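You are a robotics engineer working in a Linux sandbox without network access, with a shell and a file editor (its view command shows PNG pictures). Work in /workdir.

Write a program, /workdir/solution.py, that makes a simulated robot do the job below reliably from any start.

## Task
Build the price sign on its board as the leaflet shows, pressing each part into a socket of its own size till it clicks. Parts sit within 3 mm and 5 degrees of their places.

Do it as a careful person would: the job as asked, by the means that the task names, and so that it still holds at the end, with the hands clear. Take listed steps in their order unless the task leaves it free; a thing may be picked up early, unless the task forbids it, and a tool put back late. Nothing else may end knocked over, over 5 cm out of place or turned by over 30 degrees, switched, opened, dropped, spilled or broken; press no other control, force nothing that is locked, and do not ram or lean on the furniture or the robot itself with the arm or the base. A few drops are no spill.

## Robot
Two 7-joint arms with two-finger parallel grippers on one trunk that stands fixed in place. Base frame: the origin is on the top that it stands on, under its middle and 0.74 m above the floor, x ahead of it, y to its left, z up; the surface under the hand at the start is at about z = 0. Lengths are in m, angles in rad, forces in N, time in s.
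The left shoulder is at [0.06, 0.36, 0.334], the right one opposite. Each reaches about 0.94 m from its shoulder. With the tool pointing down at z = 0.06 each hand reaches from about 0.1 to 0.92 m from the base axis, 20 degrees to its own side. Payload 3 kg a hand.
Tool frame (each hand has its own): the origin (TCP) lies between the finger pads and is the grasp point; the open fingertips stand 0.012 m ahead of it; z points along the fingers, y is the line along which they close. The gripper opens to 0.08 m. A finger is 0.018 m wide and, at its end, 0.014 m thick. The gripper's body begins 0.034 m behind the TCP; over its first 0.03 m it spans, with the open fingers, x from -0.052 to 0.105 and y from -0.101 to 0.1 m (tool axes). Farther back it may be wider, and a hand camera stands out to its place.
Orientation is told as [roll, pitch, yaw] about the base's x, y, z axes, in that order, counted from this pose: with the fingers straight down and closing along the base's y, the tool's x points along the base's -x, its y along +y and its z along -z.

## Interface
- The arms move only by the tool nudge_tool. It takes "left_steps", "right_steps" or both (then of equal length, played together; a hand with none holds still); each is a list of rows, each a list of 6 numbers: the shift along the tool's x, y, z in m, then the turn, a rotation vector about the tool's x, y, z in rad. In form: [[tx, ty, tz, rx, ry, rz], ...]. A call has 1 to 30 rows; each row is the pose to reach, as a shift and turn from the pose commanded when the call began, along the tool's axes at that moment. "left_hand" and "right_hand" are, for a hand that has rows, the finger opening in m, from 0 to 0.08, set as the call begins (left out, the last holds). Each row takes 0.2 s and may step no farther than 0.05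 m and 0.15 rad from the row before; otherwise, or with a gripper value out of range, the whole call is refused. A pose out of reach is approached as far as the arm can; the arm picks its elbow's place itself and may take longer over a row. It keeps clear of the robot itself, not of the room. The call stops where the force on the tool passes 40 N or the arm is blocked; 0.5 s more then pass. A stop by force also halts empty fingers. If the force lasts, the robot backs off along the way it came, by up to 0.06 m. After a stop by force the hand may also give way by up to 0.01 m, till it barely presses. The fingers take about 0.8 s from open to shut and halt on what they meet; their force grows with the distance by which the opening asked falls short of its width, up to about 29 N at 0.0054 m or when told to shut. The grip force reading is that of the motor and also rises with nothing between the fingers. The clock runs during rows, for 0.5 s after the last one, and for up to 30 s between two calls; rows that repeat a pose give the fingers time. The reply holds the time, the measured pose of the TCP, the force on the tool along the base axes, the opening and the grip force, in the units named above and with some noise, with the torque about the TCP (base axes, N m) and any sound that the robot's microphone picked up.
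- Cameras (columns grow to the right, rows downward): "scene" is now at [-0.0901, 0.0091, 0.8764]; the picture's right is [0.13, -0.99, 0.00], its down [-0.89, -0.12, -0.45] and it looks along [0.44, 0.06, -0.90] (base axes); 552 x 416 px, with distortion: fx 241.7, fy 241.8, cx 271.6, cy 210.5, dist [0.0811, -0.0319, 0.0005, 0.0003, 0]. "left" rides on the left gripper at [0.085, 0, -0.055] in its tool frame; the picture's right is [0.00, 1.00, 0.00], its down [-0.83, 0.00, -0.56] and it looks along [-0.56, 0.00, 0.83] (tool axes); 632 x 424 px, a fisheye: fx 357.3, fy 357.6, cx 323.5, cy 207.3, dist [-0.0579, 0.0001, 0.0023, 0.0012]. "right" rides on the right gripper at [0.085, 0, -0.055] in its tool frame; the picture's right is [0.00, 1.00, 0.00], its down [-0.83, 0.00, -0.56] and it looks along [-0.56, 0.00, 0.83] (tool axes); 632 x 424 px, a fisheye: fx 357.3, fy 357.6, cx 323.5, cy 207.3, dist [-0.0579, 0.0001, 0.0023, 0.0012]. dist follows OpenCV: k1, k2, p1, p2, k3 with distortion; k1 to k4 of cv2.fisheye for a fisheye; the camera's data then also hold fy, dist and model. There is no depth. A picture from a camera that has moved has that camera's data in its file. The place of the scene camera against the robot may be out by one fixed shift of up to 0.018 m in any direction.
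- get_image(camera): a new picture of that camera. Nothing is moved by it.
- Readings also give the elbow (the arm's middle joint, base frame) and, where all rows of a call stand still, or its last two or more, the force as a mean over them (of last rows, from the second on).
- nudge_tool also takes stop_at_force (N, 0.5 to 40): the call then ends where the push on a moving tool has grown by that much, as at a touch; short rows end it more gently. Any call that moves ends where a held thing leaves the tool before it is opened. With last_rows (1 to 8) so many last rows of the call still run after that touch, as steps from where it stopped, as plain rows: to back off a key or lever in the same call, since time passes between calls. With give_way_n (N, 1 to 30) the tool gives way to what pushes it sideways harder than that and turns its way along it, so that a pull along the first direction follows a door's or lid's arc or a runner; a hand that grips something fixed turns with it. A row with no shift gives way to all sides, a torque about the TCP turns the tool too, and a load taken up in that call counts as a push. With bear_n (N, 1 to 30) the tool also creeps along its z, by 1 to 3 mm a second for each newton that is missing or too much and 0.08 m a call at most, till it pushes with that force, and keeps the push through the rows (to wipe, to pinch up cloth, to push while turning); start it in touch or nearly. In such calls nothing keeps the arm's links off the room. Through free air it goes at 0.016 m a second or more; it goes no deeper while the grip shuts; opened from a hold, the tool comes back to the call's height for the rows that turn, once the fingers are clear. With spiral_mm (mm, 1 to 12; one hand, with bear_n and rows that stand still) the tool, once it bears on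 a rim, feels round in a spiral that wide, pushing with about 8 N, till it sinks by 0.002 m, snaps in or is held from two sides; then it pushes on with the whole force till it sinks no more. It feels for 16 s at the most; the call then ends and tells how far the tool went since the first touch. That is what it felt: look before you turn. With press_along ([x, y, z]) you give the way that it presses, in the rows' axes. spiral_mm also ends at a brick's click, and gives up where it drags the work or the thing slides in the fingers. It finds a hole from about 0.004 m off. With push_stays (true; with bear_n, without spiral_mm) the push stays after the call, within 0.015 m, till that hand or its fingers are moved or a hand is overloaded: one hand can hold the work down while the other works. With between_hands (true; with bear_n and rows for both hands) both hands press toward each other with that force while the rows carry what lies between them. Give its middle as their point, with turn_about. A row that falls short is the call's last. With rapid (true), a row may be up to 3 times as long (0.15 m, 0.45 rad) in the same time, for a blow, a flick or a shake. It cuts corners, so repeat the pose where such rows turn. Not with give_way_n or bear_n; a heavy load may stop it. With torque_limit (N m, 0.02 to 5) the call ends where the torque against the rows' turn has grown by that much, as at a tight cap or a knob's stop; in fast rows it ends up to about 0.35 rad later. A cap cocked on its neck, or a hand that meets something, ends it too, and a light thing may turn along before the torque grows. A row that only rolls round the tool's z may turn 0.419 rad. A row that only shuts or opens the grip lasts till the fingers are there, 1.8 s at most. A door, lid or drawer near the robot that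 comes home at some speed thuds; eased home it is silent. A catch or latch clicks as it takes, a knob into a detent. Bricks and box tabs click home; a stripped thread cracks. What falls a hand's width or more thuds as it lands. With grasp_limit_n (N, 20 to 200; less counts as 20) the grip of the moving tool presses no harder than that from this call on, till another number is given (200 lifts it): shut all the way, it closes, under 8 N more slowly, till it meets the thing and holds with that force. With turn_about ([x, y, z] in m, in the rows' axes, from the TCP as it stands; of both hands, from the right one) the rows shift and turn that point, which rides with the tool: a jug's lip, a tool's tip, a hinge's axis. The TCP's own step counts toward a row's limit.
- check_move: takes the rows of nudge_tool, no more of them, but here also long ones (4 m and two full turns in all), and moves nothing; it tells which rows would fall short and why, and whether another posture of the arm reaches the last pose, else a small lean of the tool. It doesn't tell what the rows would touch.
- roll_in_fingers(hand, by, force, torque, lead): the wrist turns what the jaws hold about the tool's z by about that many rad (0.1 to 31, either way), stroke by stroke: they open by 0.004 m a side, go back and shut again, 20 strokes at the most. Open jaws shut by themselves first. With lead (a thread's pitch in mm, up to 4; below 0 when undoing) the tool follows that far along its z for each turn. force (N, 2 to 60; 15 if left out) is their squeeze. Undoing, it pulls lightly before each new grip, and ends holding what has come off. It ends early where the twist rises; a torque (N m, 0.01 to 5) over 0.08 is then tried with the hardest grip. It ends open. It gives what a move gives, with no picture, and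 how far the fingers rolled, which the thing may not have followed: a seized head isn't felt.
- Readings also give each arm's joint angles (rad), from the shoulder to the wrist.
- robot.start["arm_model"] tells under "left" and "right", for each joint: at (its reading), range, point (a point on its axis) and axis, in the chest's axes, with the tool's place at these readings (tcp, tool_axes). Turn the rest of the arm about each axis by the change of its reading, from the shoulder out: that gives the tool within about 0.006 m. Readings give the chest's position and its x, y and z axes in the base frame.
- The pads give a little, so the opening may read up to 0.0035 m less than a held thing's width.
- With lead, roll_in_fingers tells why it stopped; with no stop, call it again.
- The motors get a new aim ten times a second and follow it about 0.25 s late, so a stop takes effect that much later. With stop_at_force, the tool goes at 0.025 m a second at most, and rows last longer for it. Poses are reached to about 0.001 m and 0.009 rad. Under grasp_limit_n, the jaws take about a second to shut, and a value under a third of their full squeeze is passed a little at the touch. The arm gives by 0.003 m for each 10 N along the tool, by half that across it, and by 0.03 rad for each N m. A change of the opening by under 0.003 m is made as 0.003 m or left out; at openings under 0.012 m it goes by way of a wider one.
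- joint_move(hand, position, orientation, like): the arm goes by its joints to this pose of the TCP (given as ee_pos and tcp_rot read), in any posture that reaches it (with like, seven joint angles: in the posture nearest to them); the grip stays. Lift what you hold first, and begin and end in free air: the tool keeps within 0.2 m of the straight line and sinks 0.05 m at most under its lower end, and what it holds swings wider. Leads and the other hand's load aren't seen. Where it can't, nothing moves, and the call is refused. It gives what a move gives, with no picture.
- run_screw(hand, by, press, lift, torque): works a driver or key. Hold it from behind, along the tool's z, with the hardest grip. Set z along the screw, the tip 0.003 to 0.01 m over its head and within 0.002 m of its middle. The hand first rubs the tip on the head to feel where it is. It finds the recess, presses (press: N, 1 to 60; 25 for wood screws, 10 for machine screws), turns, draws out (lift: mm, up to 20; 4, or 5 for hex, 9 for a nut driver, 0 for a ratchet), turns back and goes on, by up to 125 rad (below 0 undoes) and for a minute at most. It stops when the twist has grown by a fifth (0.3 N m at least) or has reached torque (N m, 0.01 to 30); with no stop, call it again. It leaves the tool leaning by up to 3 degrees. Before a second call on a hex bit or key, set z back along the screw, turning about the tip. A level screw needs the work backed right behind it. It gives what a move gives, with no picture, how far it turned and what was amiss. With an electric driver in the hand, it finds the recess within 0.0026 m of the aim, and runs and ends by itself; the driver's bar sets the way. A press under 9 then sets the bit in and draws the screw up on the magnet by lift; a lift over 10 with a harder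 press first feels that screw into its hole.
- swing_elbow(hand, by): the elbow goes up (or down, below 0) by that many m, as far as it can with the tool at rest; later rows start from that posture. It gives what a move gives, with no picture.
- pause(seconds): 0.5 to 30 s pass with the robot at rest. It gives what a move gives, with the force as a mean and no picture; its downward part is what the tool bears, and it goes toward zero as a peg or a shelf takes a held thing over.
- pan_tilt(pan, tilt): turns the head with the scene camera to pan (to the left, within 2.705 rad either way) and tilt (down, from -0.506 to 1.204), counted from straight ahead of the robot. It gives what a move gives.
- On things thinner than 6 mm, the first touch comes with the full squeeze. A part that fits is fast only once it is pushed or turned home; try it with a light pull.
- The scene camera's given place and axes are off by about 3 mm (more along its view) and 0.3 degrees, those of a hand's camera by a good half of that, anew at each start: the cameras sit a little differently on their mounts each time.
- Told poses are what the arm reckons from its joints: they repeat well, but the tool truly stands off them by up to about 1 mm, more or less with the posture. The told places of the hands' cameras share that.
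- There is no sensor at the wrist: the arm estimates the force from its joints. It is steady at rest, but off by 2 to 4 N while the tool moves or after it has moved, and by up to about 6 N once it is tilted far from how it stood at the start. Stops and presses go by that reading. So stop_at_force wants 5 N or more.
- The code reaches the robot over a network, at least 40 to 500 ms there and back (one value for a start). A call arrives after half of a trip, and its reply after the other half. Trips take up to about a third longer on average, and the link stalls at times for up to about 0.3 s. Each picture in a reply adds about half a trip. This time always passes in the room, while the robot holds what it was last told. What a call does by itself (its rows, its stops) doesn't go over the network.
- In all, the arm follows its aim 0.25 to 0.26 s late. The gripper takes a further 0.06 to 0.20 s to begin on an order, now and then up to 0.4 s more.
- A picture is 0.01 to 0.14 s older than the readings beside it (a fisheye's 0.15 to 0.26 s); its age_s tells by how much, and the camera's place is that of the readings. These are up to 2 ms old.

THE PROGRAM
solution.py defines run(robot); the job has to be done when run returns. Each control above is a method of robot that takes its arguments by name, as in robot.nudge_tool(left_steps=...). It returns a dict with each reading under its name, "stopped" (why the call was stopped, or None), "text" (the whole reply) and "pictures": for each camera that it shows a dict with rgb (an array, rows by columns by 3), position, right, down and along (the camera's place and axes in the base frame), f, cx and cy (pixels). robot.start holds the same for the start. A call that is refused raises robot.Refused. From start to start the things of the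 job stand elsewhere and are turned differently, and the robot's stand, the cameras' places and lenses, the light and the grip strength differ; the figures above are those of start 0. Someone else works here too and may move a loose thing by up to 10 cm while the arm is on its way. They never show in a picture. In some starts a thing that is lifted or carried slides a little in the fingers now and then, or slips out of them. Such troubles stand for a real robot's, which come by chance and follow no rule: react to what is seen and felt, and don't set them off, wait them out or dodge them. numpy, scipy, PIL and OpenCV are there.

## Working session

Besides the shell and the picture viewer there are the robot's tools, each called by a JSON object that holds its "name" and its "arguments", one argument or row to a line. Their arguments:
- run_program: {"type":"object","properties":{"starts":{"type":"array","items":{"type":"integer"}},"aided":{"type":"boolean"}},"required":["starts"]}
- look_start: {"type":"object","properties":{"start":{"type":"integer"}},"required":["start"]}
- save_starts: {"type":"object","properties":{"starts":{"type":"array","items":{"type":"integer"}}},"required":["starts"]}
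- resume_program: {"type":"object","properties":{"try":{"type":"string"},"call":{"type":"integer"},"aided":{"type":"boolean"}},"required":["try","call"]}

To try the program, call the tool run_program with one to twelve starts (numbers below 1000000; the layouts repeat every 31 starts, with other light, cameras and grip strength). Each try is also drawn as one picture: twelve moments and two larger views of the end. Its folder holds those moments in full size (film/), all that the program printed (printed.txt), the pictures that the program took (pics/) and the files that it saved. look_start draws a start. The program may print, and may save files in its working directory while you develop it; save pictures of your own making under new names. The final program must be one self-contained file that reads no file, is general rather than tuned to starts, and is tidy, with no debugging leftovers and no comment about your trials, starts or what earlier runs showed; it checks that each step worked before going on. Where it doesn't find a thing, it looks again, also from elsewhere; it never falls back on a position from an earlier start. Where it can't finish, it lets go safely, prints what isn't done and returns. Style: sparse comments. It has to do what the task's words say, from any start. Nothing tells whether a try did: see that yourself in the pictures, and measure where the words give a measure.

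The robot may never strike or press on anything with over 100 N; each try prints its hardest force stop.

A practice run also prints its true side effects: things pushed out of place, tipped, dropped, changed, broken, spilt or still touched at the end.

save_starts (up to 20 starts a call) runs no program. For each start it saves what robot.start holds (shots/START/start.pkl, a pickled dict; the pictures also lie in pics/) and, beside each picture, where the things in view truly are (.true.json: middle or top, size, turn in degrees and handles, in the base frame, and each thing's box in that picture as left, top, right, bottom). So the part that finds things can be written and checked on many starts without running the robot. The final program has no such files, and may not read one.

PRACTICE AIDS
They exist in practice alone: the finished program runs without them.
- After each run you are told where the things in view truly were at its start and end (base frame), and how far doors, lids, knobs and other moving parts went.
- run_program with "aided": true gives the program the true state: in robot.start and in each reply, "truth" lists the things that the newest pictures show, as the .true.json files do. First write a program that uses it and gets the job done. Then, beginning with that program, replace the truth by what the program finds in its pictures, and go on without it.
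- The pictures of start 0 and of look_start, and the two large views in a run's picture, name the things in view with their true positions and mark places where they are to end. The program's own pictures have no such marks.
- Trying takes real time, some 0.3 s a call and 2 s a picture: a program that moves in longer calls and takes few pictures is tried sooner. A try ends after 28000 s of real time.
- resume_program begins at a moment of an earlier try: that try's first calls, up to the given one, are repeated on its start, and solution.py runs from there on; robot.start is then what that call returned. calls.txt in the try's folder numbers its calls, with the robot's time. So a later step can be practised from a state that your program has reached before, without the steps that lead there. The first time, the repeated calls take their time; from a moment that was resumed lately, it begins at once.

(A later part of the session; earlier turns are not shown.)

View /workdir/dev/m1.png

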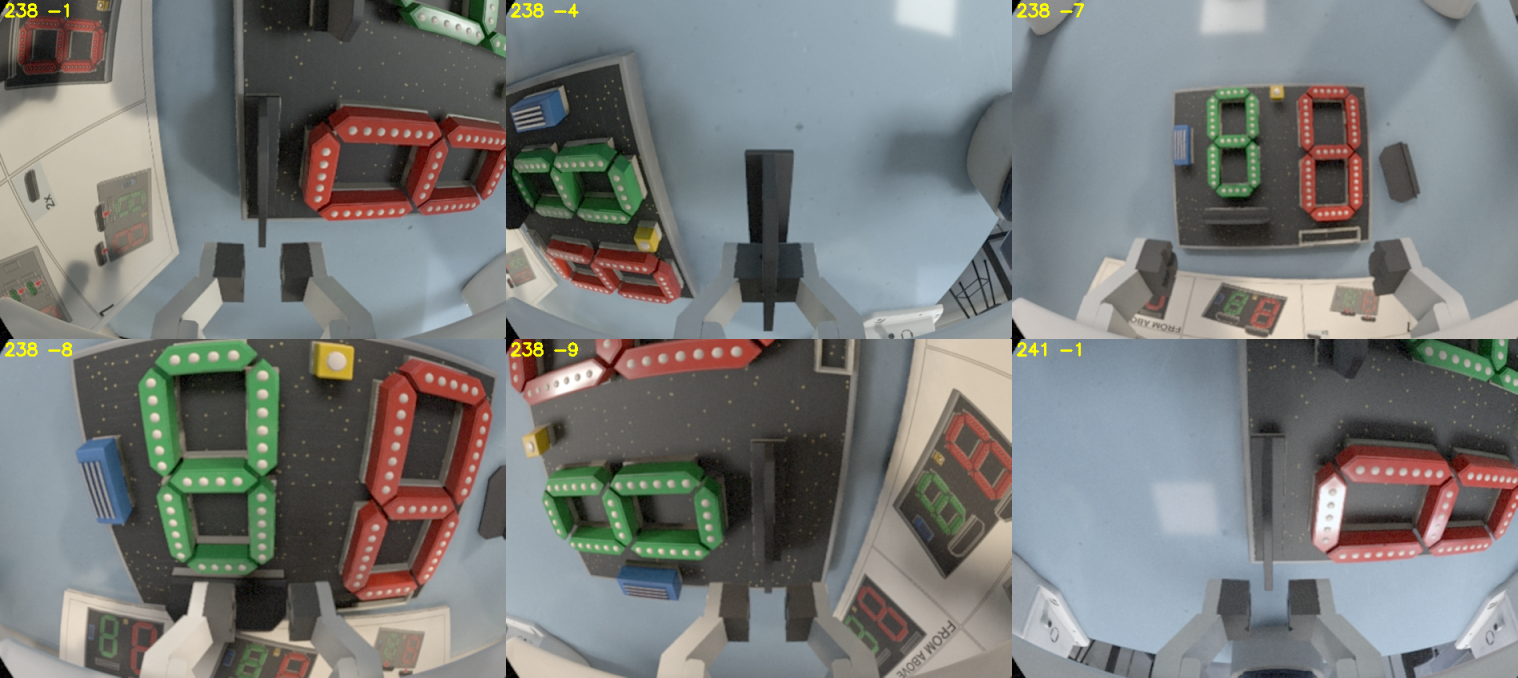

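View /workdir/dev/m2.png

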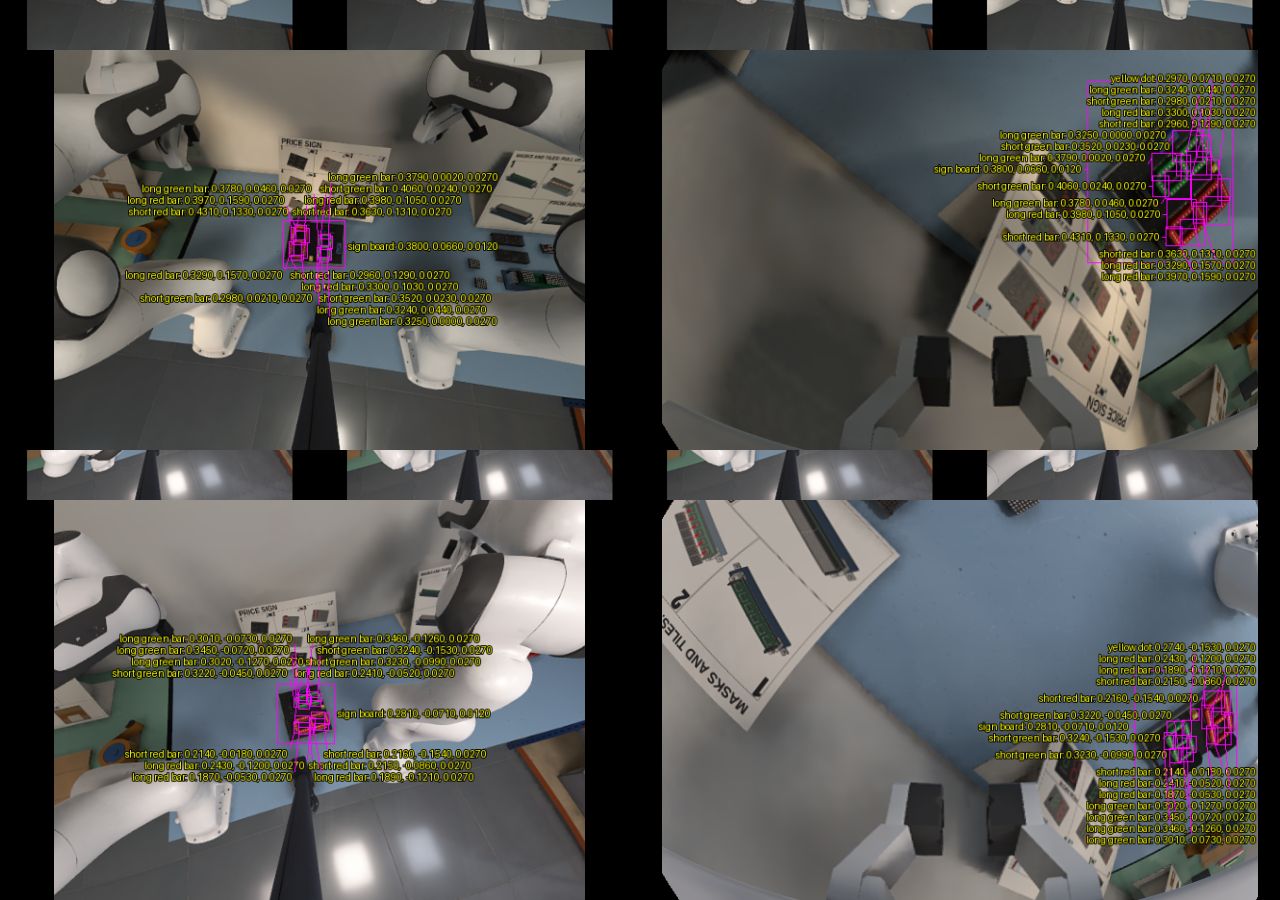

